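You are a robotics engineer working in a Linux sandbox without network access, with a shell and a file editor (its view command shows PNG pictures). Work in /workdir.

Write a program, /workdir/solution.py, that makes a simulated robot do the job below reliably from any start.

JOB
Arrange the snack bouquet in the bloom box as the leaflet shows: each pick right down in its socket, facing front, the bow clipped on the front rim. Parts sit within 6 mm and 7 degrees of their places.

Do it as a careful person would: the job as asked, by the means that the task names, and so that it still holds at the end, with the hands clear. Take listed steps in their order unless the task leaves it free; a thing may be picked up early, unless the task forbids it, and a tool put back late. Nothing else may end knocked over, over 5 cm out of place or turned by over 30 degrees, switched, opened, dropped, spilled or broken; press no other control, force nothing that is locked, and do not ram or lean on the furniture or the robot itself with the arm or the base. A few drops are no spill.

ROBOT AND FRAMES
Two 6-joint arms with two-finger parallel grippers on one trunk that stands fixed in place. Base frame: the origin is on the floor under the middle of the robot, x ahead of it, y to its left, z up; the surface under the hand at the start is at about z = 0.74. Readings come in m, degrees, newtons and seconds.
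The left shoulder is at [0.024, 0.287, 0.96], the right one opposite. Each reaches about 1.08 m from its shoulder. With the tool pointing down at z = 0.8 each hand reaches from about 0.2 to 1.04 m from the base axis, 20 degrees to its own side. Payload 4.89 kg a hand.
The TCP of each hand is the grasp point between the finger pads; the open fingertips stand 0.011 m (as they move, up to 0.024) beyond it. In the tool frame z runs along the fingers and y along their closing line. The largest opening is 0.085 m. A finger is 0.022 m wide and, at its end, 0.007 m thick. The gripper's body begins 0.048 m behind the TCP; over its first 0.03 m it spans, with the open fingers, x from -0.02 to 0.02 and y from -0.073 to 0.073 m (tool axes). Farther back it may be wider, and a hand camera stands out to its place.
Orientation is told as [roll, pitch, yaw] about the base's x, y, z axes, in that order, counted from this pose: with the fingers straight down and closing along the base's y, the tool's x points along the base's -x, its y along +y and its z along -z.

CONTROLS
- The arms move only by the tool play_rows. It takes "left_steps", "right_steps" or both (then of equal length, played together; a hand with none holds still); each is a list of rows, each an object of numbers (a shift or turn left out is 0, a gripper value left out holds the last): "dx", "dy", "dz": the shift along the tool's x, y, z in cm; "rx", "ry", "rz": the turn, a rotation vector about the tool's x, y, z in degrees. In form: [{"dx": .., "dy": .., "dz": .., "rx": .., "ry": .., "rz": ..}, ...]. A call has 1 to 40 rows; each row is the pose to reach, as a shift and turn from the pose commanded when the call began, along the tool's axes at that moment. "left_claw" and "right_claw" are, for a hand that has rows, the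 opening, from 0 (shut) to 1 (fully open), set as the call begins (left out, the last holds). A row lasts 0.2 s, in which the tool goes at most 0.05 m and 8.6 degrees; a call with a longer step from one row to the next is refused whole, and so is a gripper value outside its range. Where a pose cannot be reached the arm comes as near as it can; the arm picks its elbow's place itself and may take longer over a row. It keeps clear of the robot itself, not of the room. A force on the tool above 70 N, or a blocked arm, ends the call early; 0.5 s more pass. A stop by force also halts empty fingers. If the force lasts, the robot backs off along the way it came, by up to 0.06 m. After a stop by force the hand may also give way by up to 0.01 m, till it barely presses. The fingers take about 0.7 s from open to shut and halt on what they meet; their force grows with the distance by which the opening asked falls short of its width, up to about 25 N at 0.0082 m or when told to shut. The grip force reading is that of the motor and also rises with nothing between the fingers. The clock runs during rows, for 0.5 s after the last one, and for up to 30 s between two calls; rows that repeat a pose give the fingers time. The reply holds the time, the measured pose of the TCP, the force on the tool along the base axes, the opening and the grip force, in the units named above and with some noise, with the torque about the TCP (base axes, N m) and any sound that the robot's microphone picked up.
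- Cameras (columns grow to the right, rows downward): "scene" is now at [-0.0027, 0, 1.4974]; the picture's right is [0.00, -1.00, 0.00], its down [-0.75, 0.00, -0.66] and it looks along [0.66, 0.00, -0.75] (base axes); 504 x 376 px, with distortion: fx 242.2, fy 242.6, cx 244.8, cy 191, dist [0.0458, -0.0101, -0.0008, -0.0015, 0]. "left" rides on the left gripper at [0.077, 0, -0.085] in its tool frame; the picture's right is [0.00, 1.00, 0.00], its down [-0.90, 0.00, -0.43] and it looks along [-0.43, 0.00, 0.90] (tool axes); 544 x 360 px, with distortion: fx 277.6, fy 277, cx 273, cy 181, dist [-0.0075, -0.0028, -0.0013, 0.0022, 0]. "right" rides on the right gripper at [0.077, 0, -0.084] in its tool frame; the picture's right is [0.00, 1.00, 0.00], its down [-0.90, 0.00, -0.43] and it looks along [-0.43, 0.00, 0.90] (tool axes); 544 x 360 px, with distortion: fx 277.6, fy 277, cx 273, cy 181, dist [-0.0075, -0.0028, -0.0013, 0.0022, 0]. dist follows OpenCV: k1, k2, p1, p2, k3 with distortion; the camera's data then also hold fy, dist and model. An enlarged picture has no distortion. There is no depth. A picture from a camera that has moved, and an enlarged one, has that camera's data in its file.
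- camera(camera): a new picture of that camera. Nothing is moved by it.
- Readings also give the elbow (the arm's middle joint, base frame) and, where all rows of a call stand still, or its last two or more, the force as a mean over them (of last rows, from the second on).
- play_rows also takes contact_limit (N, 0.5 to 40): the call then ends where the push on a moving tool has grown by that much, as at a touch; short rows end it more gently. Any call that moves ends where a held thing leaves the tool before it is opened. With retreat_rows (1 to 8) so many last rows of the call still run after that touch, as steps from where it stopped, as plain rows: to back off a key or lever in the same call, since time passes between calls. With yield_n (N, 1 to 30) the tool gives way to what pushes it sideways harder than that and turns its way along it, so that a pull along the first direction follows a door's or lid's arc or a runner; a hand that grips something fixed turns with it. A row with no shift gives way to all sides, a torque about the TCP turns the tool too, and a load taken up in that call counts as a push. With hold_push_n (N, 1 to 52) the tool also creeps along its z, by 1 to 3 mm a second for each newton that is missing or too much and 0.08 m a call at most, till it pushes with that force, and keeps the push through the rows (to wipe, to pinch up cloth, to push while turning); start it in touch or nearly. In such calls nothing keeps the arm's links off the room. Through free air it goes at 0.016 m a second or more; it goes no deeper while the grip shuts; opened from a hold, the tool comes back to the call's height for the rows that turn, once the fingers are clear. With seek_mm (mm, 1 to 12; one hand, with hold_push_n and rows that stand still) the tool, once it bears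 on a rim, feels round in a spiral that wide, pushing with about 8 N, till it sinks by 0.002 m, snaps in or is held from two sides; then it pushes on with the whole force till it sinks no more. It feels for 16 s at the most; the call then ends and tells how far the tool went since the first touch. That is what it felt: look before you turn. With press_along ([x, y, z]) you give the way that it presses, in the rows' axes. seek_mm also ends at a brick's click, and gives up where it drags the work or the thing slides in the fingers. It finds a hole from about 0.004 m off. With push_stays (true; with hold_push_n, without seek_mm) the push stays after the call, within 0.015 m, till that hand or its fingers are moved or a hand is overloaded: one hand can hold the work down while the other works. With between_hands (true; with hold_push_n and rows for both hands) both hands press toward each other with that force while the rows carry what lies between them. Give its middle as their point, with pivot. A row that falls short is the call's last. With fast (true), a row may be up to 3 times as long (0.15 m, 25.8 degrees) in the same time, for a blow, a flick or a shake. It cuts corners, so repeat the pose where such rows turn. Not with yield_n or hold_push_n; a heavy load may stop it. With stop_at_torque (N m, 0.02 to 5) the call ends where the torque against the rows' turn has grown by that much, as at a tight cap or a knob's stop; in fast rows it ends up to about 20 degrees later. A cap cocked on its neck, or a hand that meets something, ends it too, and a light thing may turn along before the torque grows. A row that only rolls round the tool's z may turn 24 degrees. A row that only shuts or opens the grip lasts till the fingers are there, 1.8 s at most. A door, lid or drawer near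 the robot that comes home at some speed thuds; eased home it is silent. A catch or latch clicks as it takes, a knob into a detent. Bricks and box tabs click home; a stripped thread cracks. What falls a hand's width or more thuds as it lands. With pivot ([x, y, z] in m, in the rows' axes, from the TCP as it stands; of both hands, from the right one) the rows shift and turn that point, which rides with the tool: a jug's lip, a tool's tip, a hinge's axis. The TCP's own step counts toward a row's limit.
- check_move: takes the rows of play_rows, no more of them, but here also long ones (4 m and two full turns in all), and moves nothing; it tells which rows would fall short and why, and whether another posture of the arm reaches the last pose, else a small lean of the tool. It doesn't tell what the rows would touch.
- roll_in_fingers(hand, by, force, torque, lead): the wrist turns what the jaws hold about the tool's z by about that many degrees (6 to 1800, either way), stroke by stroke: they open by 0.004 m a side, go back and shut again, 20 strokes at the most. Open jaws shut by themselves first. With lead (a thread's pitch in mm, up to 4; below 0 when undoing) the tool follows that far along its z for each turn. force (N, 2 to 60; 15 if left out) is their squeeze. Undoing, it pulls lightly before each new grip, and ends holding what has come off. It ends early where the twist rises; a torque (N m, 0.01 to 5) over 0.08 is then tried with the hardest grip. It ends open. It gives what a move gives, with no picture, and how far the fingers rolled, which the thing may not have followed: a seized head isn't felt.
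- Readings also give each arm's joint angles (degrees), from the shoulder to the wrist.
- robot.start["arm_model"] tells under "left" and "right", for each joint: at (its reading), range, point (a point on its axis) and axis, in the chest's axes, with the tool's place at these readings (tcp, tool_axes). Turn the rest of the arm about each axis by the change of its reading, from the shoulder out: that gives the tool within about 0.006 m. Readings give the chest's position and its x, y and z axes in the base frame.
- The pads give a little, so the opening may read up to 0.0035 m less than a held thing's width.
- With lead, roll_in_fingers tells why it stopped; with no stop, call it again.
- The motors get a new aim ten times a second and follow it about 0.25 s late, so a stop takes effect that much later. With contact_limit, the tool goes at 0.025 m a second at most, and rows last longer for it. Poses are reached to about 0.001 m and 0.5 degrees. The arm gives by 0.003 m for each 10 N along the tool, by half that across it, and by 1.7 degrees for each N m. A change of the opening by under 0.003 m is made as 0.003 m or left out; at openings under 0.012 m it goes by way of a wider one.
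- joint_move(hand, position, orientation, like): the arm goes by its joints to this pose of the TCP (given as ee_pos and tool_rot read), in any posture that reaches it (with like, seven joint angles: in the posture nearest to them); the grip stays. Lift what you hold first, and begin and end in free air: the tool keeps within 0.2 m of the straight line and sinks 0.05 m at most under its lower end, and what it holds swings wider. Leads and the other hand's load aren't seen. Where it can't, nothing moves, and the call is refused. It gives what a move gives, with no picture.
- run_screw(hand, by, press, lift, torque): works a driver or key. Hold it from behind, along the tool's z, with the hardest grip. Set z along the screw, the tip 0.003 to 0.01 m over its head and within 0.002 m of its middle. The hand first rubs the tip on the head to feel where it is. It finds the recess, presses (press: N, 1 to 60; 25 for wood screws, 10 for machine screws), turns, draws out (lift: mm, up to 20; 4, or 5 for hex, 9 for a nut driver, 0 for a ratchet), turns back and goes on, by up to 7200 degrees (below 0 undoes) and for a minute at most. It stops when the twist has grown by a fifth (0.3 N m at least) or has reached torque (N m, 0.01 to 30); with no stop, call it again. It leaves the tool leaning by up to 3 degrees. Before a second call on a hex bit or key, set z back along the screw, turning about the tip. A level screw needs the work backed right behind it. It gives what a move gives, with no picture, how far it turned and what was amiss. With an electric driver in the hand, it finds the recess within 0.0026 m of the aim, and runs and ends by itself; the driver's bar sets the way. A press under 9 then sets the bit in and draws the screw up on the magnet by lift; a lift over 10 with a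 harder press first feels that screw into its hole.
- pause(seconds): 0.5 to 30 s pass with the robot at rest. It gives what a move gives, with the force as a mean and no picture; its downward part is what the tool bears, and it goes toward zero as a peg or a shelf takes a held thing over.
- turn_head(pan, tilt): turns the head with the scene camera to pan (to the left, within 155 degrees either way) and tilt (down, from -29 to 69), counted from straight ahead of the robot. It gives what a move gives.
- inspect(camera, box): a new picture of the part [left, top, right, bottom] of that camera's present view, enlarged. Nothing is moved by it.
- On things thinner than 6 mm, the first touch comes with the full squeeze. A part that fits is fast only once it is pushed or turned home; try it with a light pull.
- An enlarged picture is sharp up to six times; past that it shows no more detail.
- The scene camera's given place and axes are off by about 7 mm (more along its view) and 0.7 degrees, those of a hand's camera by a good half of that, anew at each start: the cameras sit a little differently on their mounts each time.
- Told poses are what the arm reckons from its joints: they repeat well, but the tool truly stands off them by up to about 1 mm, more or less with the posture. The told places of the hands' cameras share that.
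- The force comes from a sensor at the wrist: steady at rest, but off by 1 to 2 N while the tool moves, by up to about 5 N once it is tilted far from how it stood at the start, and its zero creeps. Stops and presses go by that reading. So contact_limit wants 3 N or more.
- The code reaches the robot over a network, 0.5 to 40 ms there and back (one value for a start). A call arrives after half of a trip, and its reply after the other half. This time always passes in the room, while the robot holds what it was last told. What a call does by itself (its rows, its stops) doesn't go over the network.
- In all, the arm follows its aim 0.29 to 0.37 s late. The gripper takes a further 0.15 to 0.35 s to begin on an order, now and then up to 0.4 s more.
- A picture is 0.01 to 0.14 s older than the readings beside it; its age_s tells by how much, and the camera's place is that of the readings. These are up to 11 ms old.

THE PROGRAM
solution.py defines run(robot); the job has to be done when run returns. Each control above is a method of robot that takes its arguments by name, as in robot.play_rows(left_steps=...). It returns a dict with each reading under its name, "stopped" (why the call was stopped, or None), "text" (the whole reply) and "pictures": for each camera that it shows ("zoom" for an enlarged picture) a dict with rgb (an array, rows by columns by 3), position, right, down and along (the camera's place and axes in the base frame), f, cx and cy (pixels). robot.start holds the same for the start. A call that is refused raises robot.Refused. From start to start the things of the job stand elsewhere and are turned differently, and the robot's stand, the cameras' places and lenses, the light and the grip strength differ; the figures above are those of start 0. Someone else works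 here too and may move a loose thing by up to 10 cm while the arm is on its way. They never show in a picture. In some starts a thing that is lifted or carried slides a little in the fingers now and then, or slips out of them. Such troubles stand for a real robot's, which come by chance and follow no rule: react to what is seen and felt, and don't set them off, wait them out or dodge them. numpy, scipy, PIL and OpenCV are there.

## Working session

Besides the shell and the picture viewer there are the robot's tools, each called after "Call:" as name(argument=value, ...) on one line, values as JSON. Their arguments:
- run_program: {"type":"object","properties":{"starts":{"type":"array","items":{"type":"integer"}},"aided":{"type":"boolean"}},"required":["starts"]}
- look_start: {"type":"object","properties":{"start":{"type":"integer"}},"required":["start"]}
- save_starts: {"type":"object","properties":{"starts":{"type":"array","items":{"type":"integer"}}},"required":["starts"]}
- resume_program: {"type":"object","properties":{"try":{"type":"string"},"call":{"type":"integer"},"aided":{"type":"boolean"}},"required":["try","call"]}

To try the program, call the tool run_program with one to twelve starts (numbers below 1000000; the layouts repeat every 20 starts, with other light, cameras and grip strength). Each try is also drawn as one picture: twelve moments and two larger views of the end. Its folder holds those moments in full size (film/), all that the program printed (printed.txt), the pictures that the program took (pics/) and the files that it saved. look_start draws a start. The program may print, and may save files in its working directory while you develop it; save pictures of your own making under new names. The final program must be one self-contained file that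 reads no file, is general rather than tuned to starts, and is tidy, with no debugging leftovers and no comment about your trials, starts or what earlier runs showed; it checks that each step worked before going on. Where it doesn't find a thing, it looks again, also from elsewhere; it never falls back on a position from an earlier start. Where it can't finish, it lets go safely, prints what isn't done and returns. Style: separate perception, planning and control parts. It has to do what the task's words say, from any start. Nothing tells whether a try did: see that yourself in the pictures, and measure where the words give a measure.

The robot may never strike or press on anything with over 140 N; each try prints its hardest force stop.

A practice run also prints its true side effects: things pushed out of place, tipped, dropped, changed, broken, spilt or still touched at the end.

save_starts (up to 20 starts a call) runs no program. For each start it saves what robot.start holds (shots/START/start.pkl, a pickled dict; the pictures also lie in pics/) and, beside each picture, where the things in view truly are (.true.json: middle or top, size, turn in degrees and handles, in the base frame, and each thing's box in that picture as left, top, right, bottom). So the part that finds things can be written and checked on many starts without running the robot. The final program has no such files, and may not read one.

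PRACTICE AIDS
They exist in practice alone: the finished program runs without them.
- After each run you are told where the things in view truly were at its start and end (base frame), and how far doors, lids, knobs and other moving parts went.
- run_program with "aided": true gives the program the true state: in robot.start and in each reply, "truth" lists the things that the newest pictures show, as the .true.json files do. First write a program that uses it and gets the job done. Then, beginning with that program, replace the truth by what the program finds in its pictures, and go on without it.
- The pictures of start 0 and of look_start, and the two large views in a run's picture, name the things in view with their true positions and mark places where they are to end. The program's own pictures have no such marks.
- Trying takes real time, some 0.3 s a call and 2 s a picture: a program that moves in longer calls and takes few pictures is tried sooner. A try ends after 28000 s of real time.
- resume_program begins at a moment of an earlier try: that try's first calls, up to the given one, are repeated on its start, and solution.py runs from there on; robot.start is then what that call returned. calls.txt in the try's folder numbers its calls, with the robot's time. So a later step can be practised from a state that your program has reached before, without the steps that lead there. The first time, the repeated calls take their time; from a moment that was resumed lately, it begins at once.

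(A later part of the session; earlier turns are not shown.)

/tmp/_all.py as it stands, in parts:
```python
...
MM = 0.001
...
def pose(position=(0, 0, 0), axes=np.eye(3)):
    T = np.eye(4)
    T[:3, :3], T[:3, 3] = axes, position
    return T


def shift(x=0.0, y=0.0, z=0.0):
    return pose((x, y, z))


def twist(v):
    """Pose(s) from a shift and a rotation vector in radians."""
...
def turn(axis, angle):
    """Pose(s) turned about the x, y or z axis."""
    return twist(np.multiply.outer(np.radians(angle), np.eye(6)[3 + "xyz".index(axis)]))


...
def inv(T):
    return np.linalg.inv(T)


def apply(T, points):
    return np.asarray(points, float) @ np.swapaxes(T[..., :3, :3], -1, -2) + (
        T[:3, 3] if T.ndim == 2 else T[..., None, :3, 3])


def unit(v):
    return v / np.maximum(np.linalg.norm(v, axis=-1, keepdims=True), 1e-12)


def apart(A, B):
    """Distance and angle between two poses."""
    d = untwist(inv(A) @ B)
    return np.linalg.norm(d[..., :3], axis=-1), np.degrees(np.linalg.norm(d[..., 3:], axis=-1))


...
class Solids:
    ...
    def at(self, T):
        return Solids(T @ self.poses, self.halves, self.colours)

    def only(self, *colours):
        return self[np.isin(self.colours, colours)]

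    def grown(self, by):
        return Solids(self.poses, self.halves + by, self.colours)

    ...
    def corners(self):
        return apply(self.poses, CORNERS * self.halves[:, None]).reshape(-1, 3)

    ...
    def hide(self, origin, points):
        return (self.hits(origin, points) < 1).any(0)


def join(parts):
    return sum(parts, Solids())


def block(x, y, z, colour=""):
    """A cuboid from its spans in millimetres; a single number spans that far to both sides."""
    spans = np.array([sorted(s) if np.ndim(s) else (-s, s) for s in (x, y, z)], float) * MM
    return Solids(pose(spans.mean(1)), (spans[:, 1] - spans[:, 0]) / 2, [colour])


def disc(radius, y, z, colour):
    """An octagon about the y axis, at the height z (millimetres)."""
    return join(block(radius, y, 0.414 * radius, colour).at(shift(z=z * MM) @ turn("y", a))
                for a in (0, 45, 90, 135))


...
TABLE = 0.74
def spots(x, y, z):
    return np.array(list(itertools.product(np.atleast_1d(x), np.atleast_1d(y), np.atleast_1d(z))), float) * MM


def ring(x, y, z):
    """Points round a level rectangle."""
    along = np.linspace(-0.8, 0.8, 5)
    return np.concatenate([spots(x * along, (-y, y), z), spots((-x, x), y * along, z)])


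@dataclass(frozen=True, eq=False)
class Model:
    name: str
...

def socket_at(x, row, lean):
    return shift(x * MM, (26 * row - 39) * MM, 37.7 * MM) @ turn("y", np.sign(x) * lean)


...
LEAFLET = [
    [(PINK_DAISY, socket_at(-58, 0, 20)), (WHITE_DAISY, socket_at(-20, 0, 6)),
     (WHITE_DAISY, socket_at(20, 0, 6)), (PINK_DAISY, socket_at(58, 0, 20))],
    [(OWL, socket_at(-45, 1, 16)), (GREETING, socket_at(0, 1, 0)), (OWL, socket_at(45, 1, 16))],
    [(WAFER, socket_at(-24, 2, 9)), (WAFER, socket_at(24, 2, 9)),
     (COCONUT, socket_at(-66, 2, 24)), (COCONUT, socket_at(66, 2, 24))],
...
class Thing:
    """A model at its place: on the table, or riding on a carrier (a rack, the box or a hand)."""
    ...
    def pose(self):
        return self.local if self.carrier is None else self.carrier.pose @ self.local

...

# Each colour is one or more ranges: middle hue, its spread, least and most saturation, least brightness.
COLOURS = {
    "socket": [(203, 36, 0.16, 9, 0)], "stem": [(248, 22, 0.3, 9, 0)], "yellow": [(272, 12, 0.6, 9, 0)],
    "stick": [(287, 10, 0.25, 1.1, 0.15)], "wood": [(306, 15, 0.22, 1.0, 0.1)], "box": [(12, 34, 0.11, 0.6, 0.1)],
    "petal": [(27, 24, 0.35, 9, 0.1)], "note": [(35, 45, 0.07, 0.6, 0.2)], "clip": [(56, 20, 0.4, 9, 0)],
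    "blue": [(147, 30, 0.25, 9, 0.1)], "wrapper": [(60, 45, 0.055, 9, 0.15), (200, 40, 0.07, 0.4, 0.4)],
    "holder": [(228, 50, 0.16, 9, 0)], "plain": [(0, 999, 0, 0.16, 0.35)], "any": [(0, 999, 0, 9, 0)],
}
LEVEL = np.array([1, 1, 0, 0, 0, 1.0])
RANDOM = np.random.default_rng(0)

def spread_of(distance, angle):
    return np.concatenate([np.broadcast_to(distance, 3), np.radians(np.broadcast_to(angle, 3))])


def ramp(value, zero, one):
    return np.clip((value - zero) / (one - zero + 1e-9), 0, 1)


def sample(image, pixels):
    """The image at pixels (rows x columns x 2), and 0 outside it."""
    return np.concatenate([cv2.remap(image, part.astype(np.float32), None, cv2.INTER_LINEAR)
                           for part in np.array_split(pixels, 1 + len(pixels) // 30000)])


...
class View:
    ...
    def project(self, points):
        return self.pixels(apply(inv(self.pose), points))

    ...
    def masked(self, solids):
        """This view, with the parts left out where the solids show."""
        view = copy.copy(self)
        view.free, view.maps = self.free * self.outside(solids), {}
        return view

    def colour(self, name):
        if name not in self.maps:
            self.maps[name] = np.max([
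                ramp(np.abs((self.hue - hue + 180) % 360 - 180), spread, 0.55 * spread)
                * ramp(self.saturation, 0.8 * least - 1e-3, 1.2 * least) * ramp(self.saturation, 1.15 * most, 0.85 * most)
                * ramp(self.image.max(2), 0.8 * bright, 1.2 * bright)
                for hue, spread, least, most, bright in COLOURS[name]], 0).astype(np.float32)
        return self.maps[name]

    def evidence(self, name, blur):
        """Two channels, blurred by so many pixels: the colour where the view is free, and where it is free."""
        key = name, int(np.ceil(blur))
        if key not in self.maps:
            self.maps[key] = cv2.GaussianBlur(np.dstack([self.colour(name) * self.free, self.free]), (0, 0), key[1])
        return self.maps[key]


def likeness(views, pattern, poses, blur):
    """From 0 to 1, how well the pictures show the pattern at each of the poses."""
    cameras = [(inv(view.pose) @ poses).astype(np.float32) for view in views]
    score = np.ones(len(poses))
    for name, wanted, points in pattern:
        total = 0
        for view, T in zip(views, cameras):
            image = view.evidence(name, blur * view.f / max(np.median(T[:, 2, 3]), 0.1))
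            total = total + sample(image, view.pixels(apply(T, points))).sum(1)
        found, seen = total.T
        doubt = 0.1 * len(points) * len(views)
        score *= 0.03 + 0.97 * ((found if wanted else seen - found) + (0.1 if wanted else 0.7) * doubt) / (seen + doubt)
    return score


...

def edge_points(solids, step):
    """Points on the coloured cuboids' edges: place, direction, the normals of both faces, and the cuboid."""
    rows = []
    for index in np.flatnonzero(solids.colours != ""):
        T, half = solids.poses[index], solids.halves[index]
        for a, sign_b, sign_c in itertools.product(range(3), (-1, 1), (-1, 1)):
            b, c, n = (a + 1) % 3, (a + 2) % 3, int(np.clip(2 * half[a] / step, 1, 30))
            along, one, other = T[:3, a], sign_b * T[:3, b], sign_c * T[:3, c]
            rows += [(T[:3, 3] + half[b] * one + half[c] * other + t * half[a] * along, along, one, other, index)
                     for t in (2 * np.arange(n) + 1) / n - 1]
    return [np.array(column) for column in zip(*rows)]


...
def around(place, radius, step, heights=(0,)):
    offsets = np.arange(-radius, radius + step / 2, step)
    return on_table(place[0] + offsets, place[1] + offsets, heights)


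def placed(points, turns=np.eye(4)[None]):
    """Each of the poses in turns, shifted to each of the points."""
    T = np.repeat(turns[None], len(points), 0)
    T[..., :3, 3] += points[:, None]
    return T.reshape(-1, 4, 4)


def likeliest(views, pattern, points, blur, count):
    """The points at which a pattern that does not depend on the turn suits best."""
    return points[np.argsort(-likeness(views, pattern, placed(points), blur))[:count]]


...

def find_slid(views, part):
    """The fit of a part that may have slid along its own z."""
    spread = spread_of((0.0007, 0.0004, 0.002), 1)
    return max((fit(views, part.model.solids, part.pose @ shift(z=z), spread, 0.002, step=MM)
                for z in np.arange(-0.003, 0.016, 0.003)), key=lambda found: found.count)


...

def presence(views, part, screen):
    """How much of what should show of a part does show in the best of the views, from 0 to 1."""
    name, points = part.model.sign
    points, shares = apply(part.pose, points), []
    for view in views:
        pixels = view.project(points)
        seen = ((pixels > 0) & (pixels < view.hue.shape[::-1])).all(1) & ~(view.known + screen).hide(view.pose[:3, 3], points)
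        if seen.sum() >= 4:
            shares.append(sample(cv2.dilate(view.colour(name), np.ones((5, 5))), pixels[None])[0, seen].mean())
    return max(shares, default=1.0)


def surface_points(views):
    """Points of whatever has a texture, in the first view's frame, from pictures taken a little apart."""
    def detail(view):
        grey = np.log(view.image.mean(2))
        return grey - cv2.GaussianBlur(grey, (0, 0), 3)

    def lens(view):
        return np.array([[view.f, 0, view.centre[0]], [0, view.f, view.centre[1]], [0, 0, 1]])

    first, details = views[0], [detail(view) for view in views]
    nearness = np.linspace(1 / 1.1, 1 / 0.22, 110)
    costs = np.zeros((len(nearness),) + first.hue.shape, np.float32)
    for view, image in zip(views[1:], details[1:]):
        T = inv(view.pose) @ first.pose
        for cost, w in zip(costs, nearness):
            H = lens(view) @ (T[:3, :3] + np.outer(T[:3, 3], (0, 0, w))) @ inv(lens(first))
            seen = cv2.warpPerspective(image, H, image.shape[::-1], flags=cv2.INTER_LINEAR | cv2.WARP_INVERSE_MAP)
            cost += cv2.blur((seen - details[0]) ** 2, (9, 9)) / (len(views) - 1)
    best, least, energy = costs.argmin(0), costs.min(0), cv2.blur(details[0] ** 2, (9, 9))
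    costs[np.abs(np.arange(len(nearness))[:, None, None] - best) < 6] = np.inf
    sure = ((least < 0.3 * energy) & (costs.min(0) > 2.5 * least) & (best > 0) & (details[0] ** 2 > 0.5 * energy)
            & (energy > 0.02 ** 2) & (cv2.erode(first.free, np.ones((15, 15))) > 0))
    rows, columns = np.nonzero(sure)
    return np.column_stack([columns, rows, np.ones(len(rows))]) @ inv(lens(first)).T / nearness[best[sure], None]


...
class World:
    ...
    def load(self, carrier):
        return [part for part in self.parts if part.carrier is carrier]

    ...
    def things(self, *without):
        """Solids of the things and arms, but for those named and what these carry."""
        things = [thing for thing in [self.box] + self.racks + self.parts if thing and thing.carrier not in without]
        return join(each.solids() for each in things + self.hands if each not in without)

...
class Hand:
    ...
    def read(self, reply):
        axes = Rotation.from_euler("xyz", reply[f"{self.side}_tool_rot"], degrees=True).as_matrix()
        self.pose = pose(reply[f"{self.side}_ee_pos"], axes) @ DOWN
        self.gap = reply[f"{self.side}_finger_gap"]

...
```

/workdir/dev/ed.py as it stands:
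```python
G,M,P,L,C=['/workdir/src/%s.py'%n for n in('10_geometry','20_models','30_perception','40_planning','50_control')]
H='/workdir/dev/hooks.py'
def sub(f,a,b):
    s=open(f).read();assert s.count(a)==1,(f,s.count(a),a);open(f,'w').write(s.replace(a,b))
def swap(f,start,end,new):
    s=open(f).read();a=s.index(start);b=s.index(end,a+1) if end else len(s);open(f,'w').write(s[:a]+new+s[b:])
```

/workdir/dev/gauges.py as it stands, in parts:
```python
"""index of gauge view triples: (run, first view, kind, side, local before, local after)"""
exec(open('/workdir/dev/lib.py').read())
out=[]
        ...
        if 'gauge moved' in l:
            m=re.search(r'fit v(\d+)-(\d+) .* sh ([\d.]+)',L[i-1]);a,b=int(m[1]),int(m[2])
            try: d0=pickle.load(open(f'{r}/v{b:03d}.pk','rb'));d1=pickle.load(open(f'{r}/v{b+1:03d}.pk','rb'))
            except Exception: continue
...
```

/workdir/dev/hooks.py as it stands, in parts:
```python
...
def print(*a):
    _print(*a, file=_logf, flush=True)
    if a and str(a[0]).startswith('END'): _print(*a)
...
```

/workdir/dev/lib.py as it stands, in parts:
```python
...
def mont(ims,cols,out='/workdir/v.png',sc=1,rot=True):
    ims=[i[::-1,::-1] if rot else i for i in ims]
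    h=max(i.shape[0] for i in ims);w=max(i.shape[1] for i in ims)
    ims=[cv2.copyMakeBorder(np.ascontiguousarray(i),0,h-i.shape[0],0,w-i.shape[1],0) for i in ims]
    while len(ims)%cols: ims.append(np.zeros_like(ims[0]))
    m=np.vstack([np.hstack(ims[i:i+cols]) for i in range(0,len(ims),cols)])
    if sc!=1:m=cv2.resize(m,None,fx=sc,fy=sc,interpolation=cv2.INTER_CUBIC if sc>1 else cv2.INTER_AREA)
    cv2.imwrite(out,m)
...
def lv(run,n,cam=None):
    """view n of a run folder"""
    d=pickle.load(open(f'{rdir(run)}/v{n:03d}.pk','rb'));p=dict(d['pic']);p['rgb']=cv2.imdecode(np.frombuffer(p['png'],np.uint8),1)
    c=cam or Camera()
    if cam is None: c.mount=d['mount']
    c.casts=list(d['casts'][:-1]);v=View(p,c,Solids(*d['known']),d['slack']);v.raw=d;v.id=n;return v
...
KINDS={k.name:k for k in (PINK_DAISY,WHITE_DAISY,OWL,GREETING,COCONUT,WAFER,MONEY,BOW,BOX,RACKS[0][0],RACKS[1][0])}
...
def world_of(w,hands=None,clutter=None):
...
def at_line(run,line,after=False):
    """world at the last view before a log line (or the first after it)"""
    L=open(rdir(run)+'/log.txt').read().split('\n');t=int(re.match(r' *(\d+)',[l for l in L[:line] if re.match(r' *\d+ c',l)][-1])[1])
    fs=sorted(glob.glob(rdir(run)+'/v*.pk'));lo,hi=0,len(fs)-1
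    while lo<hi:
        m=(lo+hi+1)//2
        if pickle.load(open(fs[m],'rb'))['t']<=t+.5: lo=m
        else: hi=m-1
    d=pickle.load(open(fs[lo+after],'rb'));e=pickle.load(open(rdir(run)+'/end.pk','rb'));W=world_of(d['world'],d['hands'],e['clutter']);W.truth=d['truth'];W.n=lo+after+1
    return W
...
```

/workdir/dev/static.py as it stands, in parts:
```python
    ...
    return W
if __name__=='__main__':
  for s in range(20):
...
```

```bash
cd /workdir && rm -rf /tmp/src_bak2 && cp -r src /tmp/src_bak2
cat > /tmp/e.py <<'E'
import sys;sys.path.insert(0,'/workdir/dev')
from ed import *
swap(M,'@dataclass(frozen=True, eq=False)\nclass Model','def socket_at','''def circle(radius, y, z, count=8):
    """Points round the y axis, at the height z."""
    return apply(shift(z=z * MM) @ turn("y", np.arange(count) * 360 / count), spots(radius, y, 0))[:, 0]


def border(x, low, high):
    """Points round an upright card."""
    return np.vstack([spots((-x, x), -2, np.linspace(low, high, 7)[1:-1]), spots((-x / 2, x / 2), -2, (low, high))])


@dataclass(frozen=True, eq=False)
class Model:
    name: str
    solids: Solids
    pattern: list      # of (colour or colours from the front and the back, whether it is wanted there, points)


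@dataclass(frozen=True, eq=False)
class Part(Model):
    head: np.ndarray   # points in the head
    foot: np.ndarray   # points in what goes into the seat
    signs: list        # the entries of a pattern that tell whether the part stands in a seat
    hold: np.ndarray   # the point that comes between the pads
    thickness: float   # in the grip
    opening: float     # of the fingers on their way to it
    way_in: tuple      # poses in the seat's frame: well clear of it, just over it, and halfway in


@dataclass(frozen=True, eq=False)
class Pick(Part):
    """A pick's origin is its tip; z runs to its head and its front looks along -y."""
    colour: str        # of the stick
    bare: float        # length of the stick below the head


def make_pick(name, colour, body, front, marks, bare, stick, hold, thickness, opening):
    solids = block(3.5, 1.2, (0, 2), colour) + block(4, 1.5, (2, stick), colour) + body
    shaft, both = np.linspace(4, bare - 4, 6), (colour, colour)
    spine = (front, colour), True, spots(0, 0, np.linspace(bare + 5, stick - 6, 6))
    pattern = [(both, True, spots((-1.5, 1.5), 0, shaft)), (both, False, spots((-8, 8), 0, shaft)),
               (both, False, spots((-2, 2), 0, (-5, -8, -11))), spine] + marks
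    signs = [(both, True, spots(0, 0, np.linspace(31, bare - 3, 6))), spine]
    return Pick(name, solids, pattern, marks[0][2], spots(0, 0, np.linspace(0, bare, 8)), signs,
                np.array([0, *hold]) * MM, thickness * MM, opening * MM, (shift(z=0.05), shift(z=0.037), shift(z=0.014)),
                colour, bare * MM)


def make_daisy(name, petals):
    marks = [((petals, petals), True, circle(13, -8, 70, 12)[np.arange(12) != 3]), (("edge", "edge"), True, circle(16, -9, 70)),
             (("pollen", "stem"), True, spots((-1, 1), -7, 70)), ((petals, "stem"), True, spots((-6, 6), -4, 70))]
    return make_pick(name, "stem", disc(21, (-14.5, -1.5), 70, ""), petals, marks, 49, 73, (-4, 73), 7, 30)


def make_card(name, body, front, inside, outline, *figures):
    return make_pick(name, "stick", body, front, [((front, "plain"), True, inside), (("edge", "edge"), True, outline)], *figures)


def make_packet(name, half, low, high, colours, *figures):
    marks = [(colours, True, spots(np.array([-0.75, 0.75]) * half, -6, np.linspace(low + 6, high - 6, 7))),
             (("edge", "edge"), True, border(half - 1, low, high) - (0, 4 * MM, 0))]
    return make_pick(name, "stick", block(half, (-12.5, -1.5), (low, high)), colours[0], marks, low, *figures)


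PINK_DAISY, WHITE_DAISY = make_daisy("pink daisy", "petal"), make_daisy("white daisy", "plain")
OWL = make_card("owl", block(17.5, (-2.5, -1.5), (50, 144)), "ink", spots((-8, 8), -2, (57, 70, 84, 103, 133)),
                border(14.5, 50, 142), 50, 113, (-2, 133), 1, 24)
GREETING = make_card("greeting", disc(29.5, (-2.5, -1.5), 103, ""), "blue", spots((-16, 16), -2, (90, 103, 116)),
                     circle(28.5, -2, 103, 14), 73, 115, (-0.5, 117), 4, 22)
MONEY = make_card("money", block(32.5, (-2.5, -1.5), (84, 236)), "note", spots((-20, 20), -2, (100, 140, 180, 220)),
                  border(32.5, 84, 236), 84, 198, (-2, 217), 1, 32)
COCONUT = make_packet("coconut", 19, 57, 162, ("wrapper", "wrapper"), 128, (-5.5, 137), 14, 28)
WAFER = make_packet("wafer", 32, 68, 185, ("yellow", "yellow"), 148, (-7, 172), 11, 28)

# The bow's origin lies in its clip's slot, where the rim ends up.
LOOPS = spots((-20, -8, 0, 8, 20), -10, (-17, -11))
BOW = Part("bow", block(9, (-3.5, -1.8), (-26, 0), "clip") + block(9, (1.8, 3.7), (-16, 0), "clip")
           + block(9, (-3.5, 3.7), (0, 2.2), "clip")
           + join(block(5, (-14, -5.3), (0, length)).at(shift(z=-17 * MM) @ turn("y", side * angle))
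                  for angle, length in ((27, 20), (72, 28), (108, 26)) for side in (-1, 1)),
           [("clip", True, LOOPS), ("clip", True, spots((-7, 7), (-2.6, 2.7), (-13, -6, 1))),
            ("clip", False, spots((-7, 7), 8, (4, 8))), ("clip", False, spots((-36, 36), -10, (-20, -10)))], LOOPS,
           spots((-8, 8), (-2, 3), (-16, -8, 0)), [("clip", True, LOOPS)], np.array([0, -4, -19]) * MM, 55 * MM, 72 * MM,
           (shift(0, -0.02, 0.021), shift(0, 0.0007, 0.02), shift(0, 0.0007, 0.004)))


''')
sub(P,'''# Each colour is one or more ranges: middle hue, its spread, least and most saturation, least brightness.''','''# Each colour is one or more ranges: middle hue, its spread, least and most saturation, least and most brightness.''')
swap(P,'COLOURS = {','LEVEL =','''COLOURS = {
    "socket": [(203, 36, 0.16, 9, 0, 9)], "holder": [(228, 50, 0.16, 9, 0, 9)], "stem": [(248, 22, 0.3, 9, 0, 9)],
    "yellow": [(272, 12, 0.6, 9, 0, 9)], "pollen": [(280, 18, 0.3, 9, 0.2, 9)], "stick": [(287, 10, 0.25, 1.1, 0.15, 9)],
    "wood": [(306, 15, 0.22, 1.0, 0.1, 9)], "box": [(12, 34, 0.11, 0.6, 0.1, 9)], "petal": [(27, 24, 0.35, 9, 0.1, 9)],
    "note": [(35, 45, 0.07, 0.6, 0.2, 9)], "clip": [(56, 20, 0.4, 9, 0, 9)], "blue": [(147, 30, 0.25, 9, 0.1, 9)],
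    "wrapper": [(60, 45, 0.055, 9, 0.15, 9), (200, 40, 0.07, 0.4, 0.4, 9)], "plain": [(0, 999, 0, 0.16, 0.35, 9)],
    "ink": [(0, 999, 0, 0.3, 0, 0.55), (115, 50, 0.15, 9, 0, 9)],
}
''')
swap(P,'    def colour(self, name):','    def evidence','''    def colour(self, name):
        """A map from 0 to 1 of a colour, or of the nearness of an edge."""
        if name == "edge" and name not in self.maps:
            smooth = cv2.GaussianBlur(np.log(self.image), (0, 0), 0.8)
            steep = np.hypot(*np.gradient(smooth, axis=(0, 1))).max(2)
            self.maps[name] = cv2.dilate(ramp(steep, 0.012, 0.024), np.ones((3, 3)))
        if name not in self.maps:
            brightness = self.image.max(2)
            self.maps[name] = np.max([
                ramp(np.abs((self.hue - hue + 180) % 360 - 180), spread, 0.55 * spread)
                * ramp(self.saturation, 0.8 * least - 1e-3, 1.2 * least) * ramp(self.saturation, 1.15 * most, 0.85 * most)
                * ramp(brightness, 0.8 * dark, 1.2 * dark) * ramp(brightness, 1.2 * bright, 0.8 * bright)
                for hue, spread, least, most, dark, bright in COLOURS[name]], 0)
        return self.maps[name].astype(np.float32, copy=False)

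''')
swap(P,'def likeness','def edge_points','''def sides(colours, T):
    """The colours of a pattern's entry, each with how far a camera that has the model at T can see it."""
    if isinstance(colours, str):
        return [(colours, np.ones(T.shape[:-2]))]
    front = (T[..., :3, 1] * unit(T[..., :3, 3])).sum(-1)
    return [(name, ramp(sign * front, 0.1, 0.3)) for name, sign in zip(colours, (1, -1))]


def likeness(views, pattern, poses, blur):
    """From 0 to 1, how well the pictures show the pattern at each of the poses."""
    if len(poses) > 20000:
        return np.concatenate([likeness(views, pattern, part, blur) for part in np.array_split(poses, 1 + len(poses) // 20000)])
    cameras = [(inv(view.pose) @ poses).astype(np.float32) for view in views]
    score = np.ones(len(poses))
    for colours, wanted, points in pattern:
        total = 0
        for view, T in zip(views, cameras):
            pixels, width = view.pixels(apply(T, points)), blur * view.f / max(np.median(T[:, 2, 3]), 0.1)
            for name, weight in sides(colours, T):
                total = total + weight * sample(view.evidence(name, width), pixels).sum(1).T
        found, seen = total
        doubt = 0.1 * len(points) * len(views)
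        score *= 0.03 + 0.97 * ((found if wanted else seen - found) + (0.1 if wanted else 0.7) * doubt) / (seen + doubt)
    return score


def likeliest(views, pattern, poses, blur, count):
    return poses[np.argsort(-likeness(views, pattern, poses, blur))[:count]]


def search(views, pattern, guesses, spread, keep=24):
    """The best pose and its likeness: the best guesses are shaken, by less and less."""
    blur = spread[0] / 2
    best, middle = likeliest(views, pattern, guesses, blur, keep), pose(pattern[0][2].mean(0))
    for scale in (1, 0.8, 0.6, 0.4, 0.25, 0.15):
        steps = RANDOM.normal(size=(len(best), 2400 // len(best), 6)) * spread * scale
        steps[:, 0] = 0
        tries = best[:, None] @ middle @ twist(steps) @ inv(middle)
        scores = likeness(views, pattern, tries.reshape(-1, 4, 4), blur * scale).reshape(tries.shape[:2])
        order = np.argsort(-scores.max(1))[:max(3, 2 * len(best) // 3)]
        best = tries[order, scores.argmax(1)[order]]
    return best[0], scores.max()


''')
swap(P,'def likeliest(views, pattern, points','def find_slid','''def likely_points(views, pattern, points, blur, count):
    """The points at which a pattern that does not depend on the turn suits best."""
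    return likeliest(views, pattern, placed(points), blur, count)[:, :3, 3]


def find_stand(views, model, load, places, headings=range(0, 360, 6)):
    """The pose and likeness of the box or a rack, with the given load, near one of the places."""
    plain_to_see = {BOW: "clip", WAFER: "yellow"}
    pattern = model.pattern + [(plain_to_see[part.model], True, apply(part.local, part.model.head)) for part in load
                               if part.model in plain_to_see][:2]
    name, _, points = model.pattern[0]
    patch = apply(turn("z", np.arange(0, 360, 30)), spots((45, 70), 0, points[:, 2].mean() / MM)).reshape(-1, 3)
    guesses = placed(likely_points(views, [(name, True, patch)], places, 0.015, 1500), turn("z", headings))
    return search(views, pattern, guesses, spread_of(0.007, 4) * LEVEL, keep=40)


def find_loose(views, kind, place, radius):
    """The pose and likeness of a pick that lies, leans or stands near the place: first its stick, then its head."""
    thin = [(kind.colour, True, spots(0, 0, 0)), (kind.colour, False, ring(10, 10, 0)[::2])]
    points = likely_points(views, thin, around(place, radius, 0.003, np.arange(0.002, 0.11, 0.005)), 0.002, 1200)
    turns = turn("z", np.arange(0, 360, 8))[:, None] @ turn("x", np.arange(0, 136, 15)) @ shift(z=-0.6 * kind.bare)
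    sticks = likeliest(views, [(kind.colour, True, kind.foot[2:-1])], placed(points, turns.reshape(-1, 4, 4)), 0.002, 30000)
    sticks = likeliest(views, kind.pattern[:3], sticks, 0.002, 3000)
    guesses = (sticks[:, None] @ turn("z", np.arange(0, 360, 45))).reshape(-1, 4, 4)
    return search(views, kind.pattern, guesses, spread_of(0.003, (4, 3, 10)), keep=48)


''')
swap(P,'def presence','def surface_points','''def presence(views, part, screen):
    """How much of what should show of a part does show, from 0 to 1. What can't be seen counts in its favour."""
    leans = turn("y", np.arange(-4, 5))[:, None] @ turn("x", np.arange(-3, 4, 1.5))
    poses = part.pose @ leans.reshape(-1, 4, 4)
    found, seen = np.full(len(poses), 2.0), 2.0
    for view, (colours, _, points) in itertools.product(views, part.model.signs):
        pixels = view.project(apply(part.pose, points))
        clear = ((pixels > 0) & (pixels < view.hue.shape[::-1])).all(1)
        clear &= ~(view.known + screen).hide(view.pose[:3, 3], apply(part.pose, points))
        for name, weight in sides(colours, inv(view.pose) @ part.pose):
            if name != "plain":
                found += weight * sample(view.colour(name), view.project(apply(poses, points))) @ clear
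                seen += weight * clear.sum()
    return found.max() / seen


''')
E
python3 /tmp/e.py && cat > dev/t_loose.py <<'E'
"""find_loose on all recorded hunts and studies that have a truth"""
import sys
exec(open('/workdir/dev/lib.py').read())
cases=[]
for r in sorted(glob.glob('/workdir/runs/0[1-9]*')):
    if not glob.glob(r+'/log.txt'): continue
    seen=set()
    for l in open(r+'/log.txt'):
        m=re.search(r'find_(?:lying|loose) v(\d+)-(\d+) (.*) -> \(<\[(.*?)\] (\S+)> ([\d.]+)',l)
        if not m: continue
        p=np.array(m[4].split(),float);key=(m[3],tuple((p//25).astype(int)))
        if key in seen: continue
        seen.add(key);cases.append((r,int(m[1]),int(m[2]),m[3],p,float(m[6])))
def one(c):
    r,a,b,k,p,sc=c;kind=KINDS[k];V=[lv(r,n) for n in range(a,b+1)];d=V[-1].raw
    if not d['truth']: return
    W=world_of(d['world'],d['hands']);tr=sum((v.raw['truth'] for v in V),[])
    known=[q for q in W.parts if q.carrier is not None]
    alike=join(q.solids() for q in known)+W.things().only('socket','holder')
    A=np.array([np.eye(3)-np.outer(v.pose[:3,2],v.pose[:3,2]) for v in V]);place=np.linalg.solve(A.sum(0),np.einsum('nij,nj->i',A,[v.pose[:3,3] for v in V]))
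    t=time.time();T,s=find_loose([v.masked(alike.grown(.002)) for v in V],kind,place,.17 if V[0].f<500 else .08)
    C=kind.solids.corners();mid=apply(T,(C.min(0)+C.max(0))/2)
    ts=[x for x in tr if x['name'].startswith(k)];e=min([np.linalg.norm(mid-x['centre']) for x in ts],default=9)
    free=[x for x in ts if all(np.linalg.norm(apply(q.pose,(C.min(0)+C.max(0))/2)-x['centre'])>.012 for q in known)]
    print(r[14:].replace('_start','/'),a,k[:7],'old %.2f new %.2f err %.0f'%(sc,s,e*1000),'free',len(free)>0,'pitch %.0f roll %.0f'%(np.degrees(np.arcsin(T[2,2])),np.degrees(np.arctan2(T[2,0],-T[2,1]))),'%.0fs'%(time.time()-t),flush=True)
    return T,V
if __name__=='__main__':
    for c in cases[int(sys.argv[1])::int(sys.argv[2])]:
        try: one(c)
        except Exception as e: print(c[:4],repr(e)[:80])
E
(python3 dev/t_loose.py 0 2 > /tmp/o1 & python3 dev/t_loose.py 1 2 > /tmp/o2; wait); sort /tmp/o1 /tmp/o2
```

```text
016/12 20 pink da old 0.70 new 0.29 err 2 free True pitch -3 roll -153 4s
016/12 23 coconut old 0.33 new 0.29 err 23 free True pitch -55 roll 151 3s
016/12 38 coconut old 0.61 new 0.48 err 5 free True pitch -5 roll 165 2s
016/14 20 white d old 0.72 new 0.36 err 2 free True pitch 2 roll -163 3s
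016/14 23 coconut old 0.49 new 0.34 err 6 free True pitch 4 roll 26 3s
016/14 23 coconut old 0.57 new 0.34 err 6 free True pitch 4 roll 26 3s
016/14 26 white d old 0.30 new 0.01 err 40 free True pitch 58 roll 16 2s
016/14 32 white d old 0.30 new 0.01 err 38 free True pitch 51 roll 26 3s
016/14 38 white d old 0.31 new 0.01 err 39 free True pitch 62 roll 41 2s
016/14 41 white d old 0.34 new 0.01 err 38 free True pitch 61 roll 58 3s
016/14 67 coconut old 0.73 new 0.59 err 1 free True pitch -0 roll -15 2s
016/16 23 coconut old 0.39 new 0.26 err 3 free True pitch -6 roll -170 2s
016/16 26 coconut old 0.34 new 0.29 err 23 free True pitch -25 roll 171 2s
016/9 20 pink da old 0.70 new 0.20 err 4 free True pitch 10 roll 177 2s
016/9 23 coconut old 0.47 new 0.32 err 38 free True pitch -30 roll 2 3s
016/9 26 pink da old 0.03 new 0.00 err 78 free True pitch -18 roll -156 3s
016/9 32 pink da old 0.03 new 0.00 err 91 free True pitch 43 roll -173 4s
016/9 47 coconut old 0.50 new 0.39 err 4 free True pitch -13 roll 24 3s
020/20 106 coconut old 0.58 new 0.61 err 3 free True pitch -14 roll 164 3s
020/21 103 pink da old 0.05 new 0.02 err 221 free True pitch 5 roll -156 3s
020/21 106 pink da old 0.14 new 0.01 err 209 free True pitch -28 roll -166 3s
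020/21 127 pink da old 0.05 new 0.02 err 221 free True pitch 2 roll -158 3s
020/21 139 pink da old 0.06 new 0.02 err 228 free True pitch 3 roll 144 3s
020/21 191 white d old 0.37 new 0.01 err 202 free True pitch 50 roll 50 3s
020/21 201 white d old 0.44 new 0.01 err 202 free True pitch 86 roll -40 3s
020/21 204 white d old 0.50 new 0.02 err 207 free True pitch 87 roll 118 3s
020/21 211 white d old 0.52 new 0.22 err 10 free True pitch -3 roll -168 4s
020/21 214 white d old 0.71 new 0.37 err 4 free True pitch -6 roll -155 3s
020/21 226 pink da old 0.09 new 0.01 err 12 free True pitch -44 roll 119 3s
020/21 44 white d old 0.57 new 0.10 err 195 free True pitch -49 roll 136 4s
020/21 47 white d old 0.73 new 0.14 err 175 free True pitch -41 roll -118 3s
020/21 94 pink da old 0.15 new 0.05 err 13 free True pitch 13 roll 100 3s
020/21 97 pink da old 0.16 new 0.03 err 7 free True pitch 5 roll 119 4s
020/22 134 wafer old 0.26 new 0.16 err 45 free True pitch -38 roll -157 3s
020/22 137 wafer old 0.39 new 0.53 err 5 free True pitch -1 roll 163 3s
020/22 223 wafer old 0.67 new 0.57 err 2 free True pitch 1 roll 179 3s
020/22 42 white d old 0.72 new 0.39 err 4 free True pitch -3 roll -165 3s
020/22 57 pink da old 0.72 new 0.35 err 2 free True pitch 1 roll -155 3s
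020/23 117 coconut old 0.66 new 0.60 err 3 free True pitch -6 roll -174 2s
020/23 131 coconut old 0.61 new 0.61 err 2 free True pitch -0 roll 165 2s
020/23 46 pink da old 0.72 new 0.32 err 2 free True pitch 1 roll -160 3s
020/27 133 pink da old 0.70 new 0.36 err 2 free True pitch 0 roll -155 2s
020/27 258 money old 0.65 new 0.56 err 2 free True pitch -2 roll 179 2s
020/27 271 money old 0.34 new 0.33 err 5 free True pitch 3 roll 50 2s
020/27 311 money old 0.66 new 0.64 err 1 free True pitch 2 roll 179 2s
020/27 38 white d old 0.77 new 0.36 err 2 free True pitch 4 roll 5 2s
020/27 41 white d old 0.78 new 0.39 err 3 free True pitch 8 roll -13 2s
020/29 126 coconut old 0.64 new 0.42 err 3 free True pitch -8 roll -9 2s
020/29 42 pink da old 0.72 new 0.36 err 1 free True pitch -2 roll -158 2s
020/29 65 pink da old 0.72 new 0.39 err 1 free True pitch 1 roll -153 2s
020/31 46 white d old 0.70 new 0.37 err 1 free True pitch -16 roll 152 3s
020/34 150 coconut old 0.67 new 0.48 err 3 free True pitch 2 roll -12 3s
020/34 165 coconut old 0.64 new 0.45 err 4 free True pitch -0 roll -38 3s
020/34 46 white d old 0.73 new 0.46 err 1 free True pitch 1 roll -173 2s
020/34 56 white d old 0.76 new 0.46 err 2 free True pitch 3 roll -1 3s
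020/34 88 white d old 0.72 new 0.43 err 2 free True pitch -3 roll -147 3s
020/36 132 coconut old 0.61 new 0.54 err 3 free True pitch -10 roll -170 2s
020/36 56 pink da old 0.63 new 0.30 err 3 free True pitch -15 roll 158 2s
020/36 82 greetin old 0.71 new 0.64 err 1 free True pitch 2 roll -179 3s
020/5 105 white d old 0.25 new 0.13 err 9 free True pitch 72 roll 42 2s
020/5 108 white d old 0.40 new 0.03 err 13 free True pitch 89 roll 98 3s
020/5 112 white d old 0.31 new 0.06 err 18 free True pitch 71 roll -9 2s
020/5 115 white d old 0.23 new 0.09 err 2 free True pitch 86 roll -39 2s
020/5 142 white d old 0.32 new 0.04 err 15 free True pitch 70 roll -14 3s
020/5 189 coconut old 0.60 new 0.40 err 3 free True pitch -19 roll -32 2s
020/5 202 coconut old 0.75 new 0.54 err 3 free True pitch -22 roll -8 2s
020/5 33 white d old 0.28 new 0.04 err 4 free True pitch 84 roll 61 3s
020/5 36 white d old 0.28 new 0.06 err 16 free True pitch 86 roll -63 2s
020/5 56 white d old 0.09 new 0.00 err 369 free True pitch 2 roll -4 3s
020/5 59 white d old 0.14 new 0.01 err 423 free True pitch 34 roll 2 3s
020/5 62 white d old 0.10 new 0.04 err 7 free True pitch 70 roll 4 3s
020/5 65 white d old 0.08 new 0.07 err 33 free True pitch -26 roll 40 3s
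020/5 68 white d old 0.09 new 0.00 err 512 free True pitch -6 roll 7 3s
020/5 71 white d old 0.10 new 0.00 err 349 free True pitch -51 roll 51 3s
020/5 74 white d old 0.08 new 0.00 err 166 free True pitch 41 roll -13 3s
020/5 77 white d old 0.08 new 0.01 err 60 free True pitch -34 roll -15 3s
020/5 80 white d old 0.09 new 0.00 err 90 free True pitch 44 roll 3 3s
020/5 83 white d old 0.10 new 0.00 err 350 free True pitch 61 roll -12 4s
020/5 86 white d old 0.08 new 0.00 err 519 free True pitch 35 roll -35 3s
020/5 89 white d old 0.07 new 0.00 err 613 free True pitch 58 roll -4 3s
020/5 92 white d old 0.09 new 0.00 err 565 free True pitch 51 roll -0 3s
020/5 99 white d old 0.09 new 0.00 err 368 free True pitch -6 roll -15 3s
```

```bash
cd /workdir && cat > /tmp/a.py <<'E'
__name__='x'
exec(open('/workdir/dev/t_loose.py').read())
ims=[]
for key in (('start22',57),('start27',41),('start34',46),('start9',20),('start21',47),('start27',271)):
    c=[c for c in cases if c[0].endswith(key[0]) and c[1]==key[1]][0];T,V=one(c);k=KINDS[c[3]]
    print('   ',[round(float(likeness(V,[g],T[None],.0003)[0]),2) for g in k.pattern])
    v=V[0];im=np.clip(v.image*180,0,255).astype(np.uint8)[:,:,::-1].copy();im[...,0]=np.maximum(im[...,0],(v.colour('edge')*255).astype(np.uint8)//1*0+im[...,0]);sc=1 if v.f>500 else 3
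    im=cv2.resize(im,None,fx=sc,fy=sc,interpolation=cv2.INTER_CUBIC)
    for g,col in zip(k.pattern[3:],((0,255,255),(255,255,0),(0,0,255),(0,0,0),(0,255,0))):
        for u in v.project(apply(T,g[2]))*sc:cv2.circle(im,tuple(u.round().astype(int).tolist()),1,col,-1)
    u=(v.project(apply(T,k.head.mean(0)*.8))*sc).astype(int);ims.append(cv2.getRectSubPix(im,(300,300),(float(u[0]),float(u[1]))))
mont(ims,6,sc=.8,rot=False)
E
python3 /tmp/a.py
```

```text
020/22 57 pink da old 0.72 new 0.35 err 3 free True pitch 1 roll -154 3s
    [0.91, 0.95, 0.97, 0.88, 0.79, 0.92, 0.92, 0.7]
020/27 41 white d old 0.78 new 0.38 err 3 free True pitch 4 roll -14 4s
    [0.92, 0.97, 0.97, 0.76, 0.9, 0.75, 0.92, 0.89]
020/34 46 white d old 0.73 new 0.46 err 1 free True pitch 1 roll -172 3s
    [0.91, 0.97, 0.97, 0.92, 0.85, 0.9, 0.92, 0.82]
016/9 20 pink da old 0.70 new 0.20 err 3 free True pitch 9 roll 180 3s
    [0.77, 0.92, 0.97, 0.86, 0.83, 0.92, 0.9, 0.46]
020/21 47 white d old 0.73 new 0.13 err 174 free True pitch -41 roll -118 2s
    [0.81, 0.92, 0.96, 0.85, 0.59, 0.66, 0.89, 0.6]
020/27 271 money old 0.34 new 0.33 err 5 free True pitch 3 roll 51 2s
    [0.88, 0.87, 0.97, 0.76, 0.64, 0.89]
```

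View /workdir/v.png

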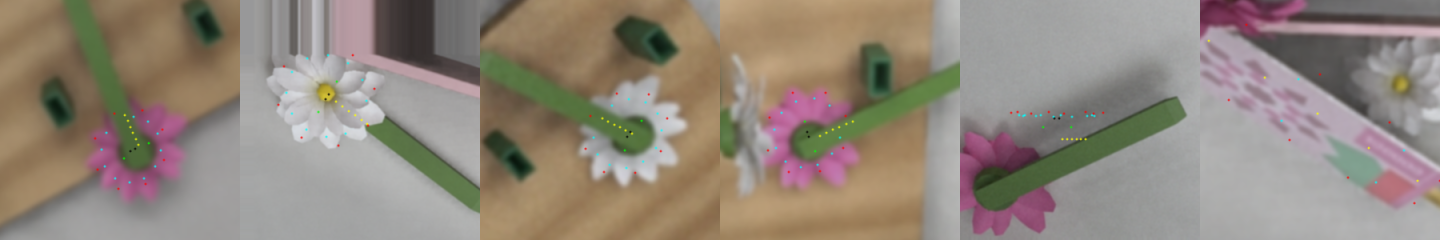

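```bash
cd /workdir && cat > /tmp/e.py <<'E'
import sys;sys.path.insert(0,'/workdir/dev')
from ed import *
sub(P,'''    sticks = likeliest(views, [(kind.colour, True, kind.foot[2:-1])], placed(points, turns.reshape(-1, 4, 4)), 0.002, 30000)
''','''    sticks = placed(points, turns.reshape(-1, 4, 4))
    sticks = sticks[apply(sticks, [(0, 0, 0), (0, 0, kind.hold[2])])[..., 2].min(1) > TABLE - 0.008]
    sticks = likeliest(views, [(kind.colour, True, kind.foot[2:-1])], sticks, 0.002, 30000)
''')
E
python3 /tmp/e.py; cat > dev/t_pres.py <<'E'
exec(open('/workdir/dev/lib.py').read())
import collections
R=collections.defaultdict(list)
def mid(p): C=p.model.solids.corners();return apply(p.pose,(C.min(0)+C.max(0))/2)
def there(p,tr): return any(x['name'].startswith(p.model.name.replace('bow','clip-on')) and np.linalg.norm(mid(p)-x['centre'])<.016 for x in tr)
for r in sorted(glob.glob(sys.argv[1] if len(sys.argv)>1 else '/workdir/runs/020*')):
    L=open(r+'/log.txt').read().split('\n');done=set()
    for i,l in enumerate(L):
        what='audit' if re.search(r' audit $',l) else 'rack' if ' examine ' in l else None
        if not what: continue
        m=[re.search(r'fit v(\d+)-(\d+)',x) for x in L[i:i+8]];m=[x for x in m if x]
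        if not m: continue
        a,b=int(m[0][1]),int(m[0][2]);V=[lv(r,n) for n in range(a,b+1)];d=V[-1].raw;tr=sum((v.raw['truth'] or [] for v in V),[])
        if what=='rack': d=pickle.load(open(f'{r}/v{b+1:03d}.pk','rb'))
        W=world_of(d['world'],d['hands'])
        if what=='audit':
            n=len(W.load(W.box))
            if n in done: continue
            done.add(n);st=max(k for k,s in enumerate(LEAFLET) for kk,_ in s if any(p.model is kk for p in W.load(W.box)))
            parts=[]
            for kk,s in sum(LEAFLET[st:st+2],[]):
                parts.append(([p for p in W.load(W.box) if apart(p.local,s)[0]<.02] or [Thing(kk,s,W.box)])[0]);parts[-1].local=s
        else: parts=W.load([k for k in W.racks if k.model.name in l][0])
        for p in parts:
            s=presence(V,p,W.things(p,*W.hands));R[what,p.model.name,there(p,tr)].append((round(s,2),r[-2:],a))
for k in sorted(R):
    v=sorted(R[k],reverse=not k[2]);print(k,len(v),' '.join('%.2f(%s/%d)'%x for x in v[:4]),'med',v[len(v)//2][0])
E
python3 dev/t_pres.py
```

```text
('audit', 'bow', False) 10 0.09(36/174) 0.09(34/206) 0.09(31/133) 0.09(29/168) med 0.09
('audit', 'bow', True) 9 0.81(23/180) 0.82(22/256) 0.82(34/234) 0.88(21/406) med 0.89
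('audit', 'coconut', False) 22 0.15(34/130) 0.13(22/88) 0.12(t5/172) 0.12(22/88) med 0.07
('audit', 'coconut', True) 22 0.77(22/165) 0.82(34/184) 0.83(31/111) 0.86(23/146) med 0.92
('audit', 'greeting', False) 13 0.08(34/103) 0.08(34/84) 0.07(22/88) 0.07(22/72) med 0.06
('audit', 'greeting', True) 9 0.92(29/102) 0.96(t5/172) 0.97(34/130) 0.98(23/93) med 0.98
('audit', 'money', False) 36 0.58(t5/214) 0.44(t5/214) 0.41(34/184) 0.40(36/147) med 0.3
('audit', 'money', True) 30 0.76(t5/236) 0.80(31/133) 0.81(22/244) 0.82(31/133) med 0.93
('audit', 'owl', False) 24 0.20(22/72) 0.19(27/148) 0.17(t5/95) 0.17(29/80) med 0.14
('audit', 'owl', True) 20 0.89(31/83) 0.90(22/88) 0.90(34/130) 0.91(29/102) med 0.97
('audit', 'pink daisy', False) 2 0.04(21/322) 0.04(21/187) med 0.04
('audit', 'pink daisy', True) 22 0.78(31/61) 0.79(23/61) 0.81(23/61) 0.84(29/80) med 0.91
('audit', 'wafer', False) 22 0.34(34/130) 0.27(22/88) 0.26(t5/172) 0.26(20/82) med 0.16
('audit', 'wafer', True) 22 0.77(34/184) 0.79(21/372) 0.79(27/249) 0.80(20/121) med 0.84
('audit', 'white daisy', False) 5 0.10(34/84) 0.07(27/148) 0.07(27/148) 0.06(t5/95) med 0.07
('audit', 'white daisy', True) 19 0.74(36/71) 0.78(22/72) 0.78(31/61) 0.79(20/55) med 0.84
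('rack', 'bow', True) 10 0.65(20/20) 0.68(22/20) 0.70(23/20) 0.71(t5/20) med 0.73
('rack', 'coconut', False) 6 1.00(23/23) 0.31(36/23) 0.29(34/23) 0.28(29/23) med 0.28
('rack', 'coconut', True) 14 0.78(29/23) 0.80(22/23) 0.80(36/23) 0.82(20/23) med 0.96
('rack', 'greeting', True) 10 0.76(27/20) 0.79(21/20) 0.84(t5/20) 0.85(22/20) med 0.89
('rack', 'money', True) 30 0.53(20/23) 0.55(31/23) 0.58(27/23) 0.60(21/23) med 0.7
('rack', 'owl', True) 20 0.71(36/20) 0.73(36/20) 0.75(34/20) 0.77(29/20) med 0.87
('rack', 'pink daisy', False) 6 0.74(36/20) 0.26(23/20) 0.21(27/20) 0.19(22/20) med 0.19
('rack', 'pink daisy', True) 14 0.47(t5/20) 0.54(34/20) 0.60(21/20) 0.65(20/20) med 0.94
('rack', 'wafer', True) 20 0.54(23/23) 0.58(22/23) 0.63(t5/23) 0.69(27/23) med 0.74
('rack', 'white daisy', False) 5 0.55(31/20) 0.50(27/20) 0.25(21/20) 0.24(34/20) med 0.25
('rack', 'white daisy', True) 15 0.25(36/20) 0.28(36/20) 0.48(34/20) 0.71(t5/20) med 0.78
```

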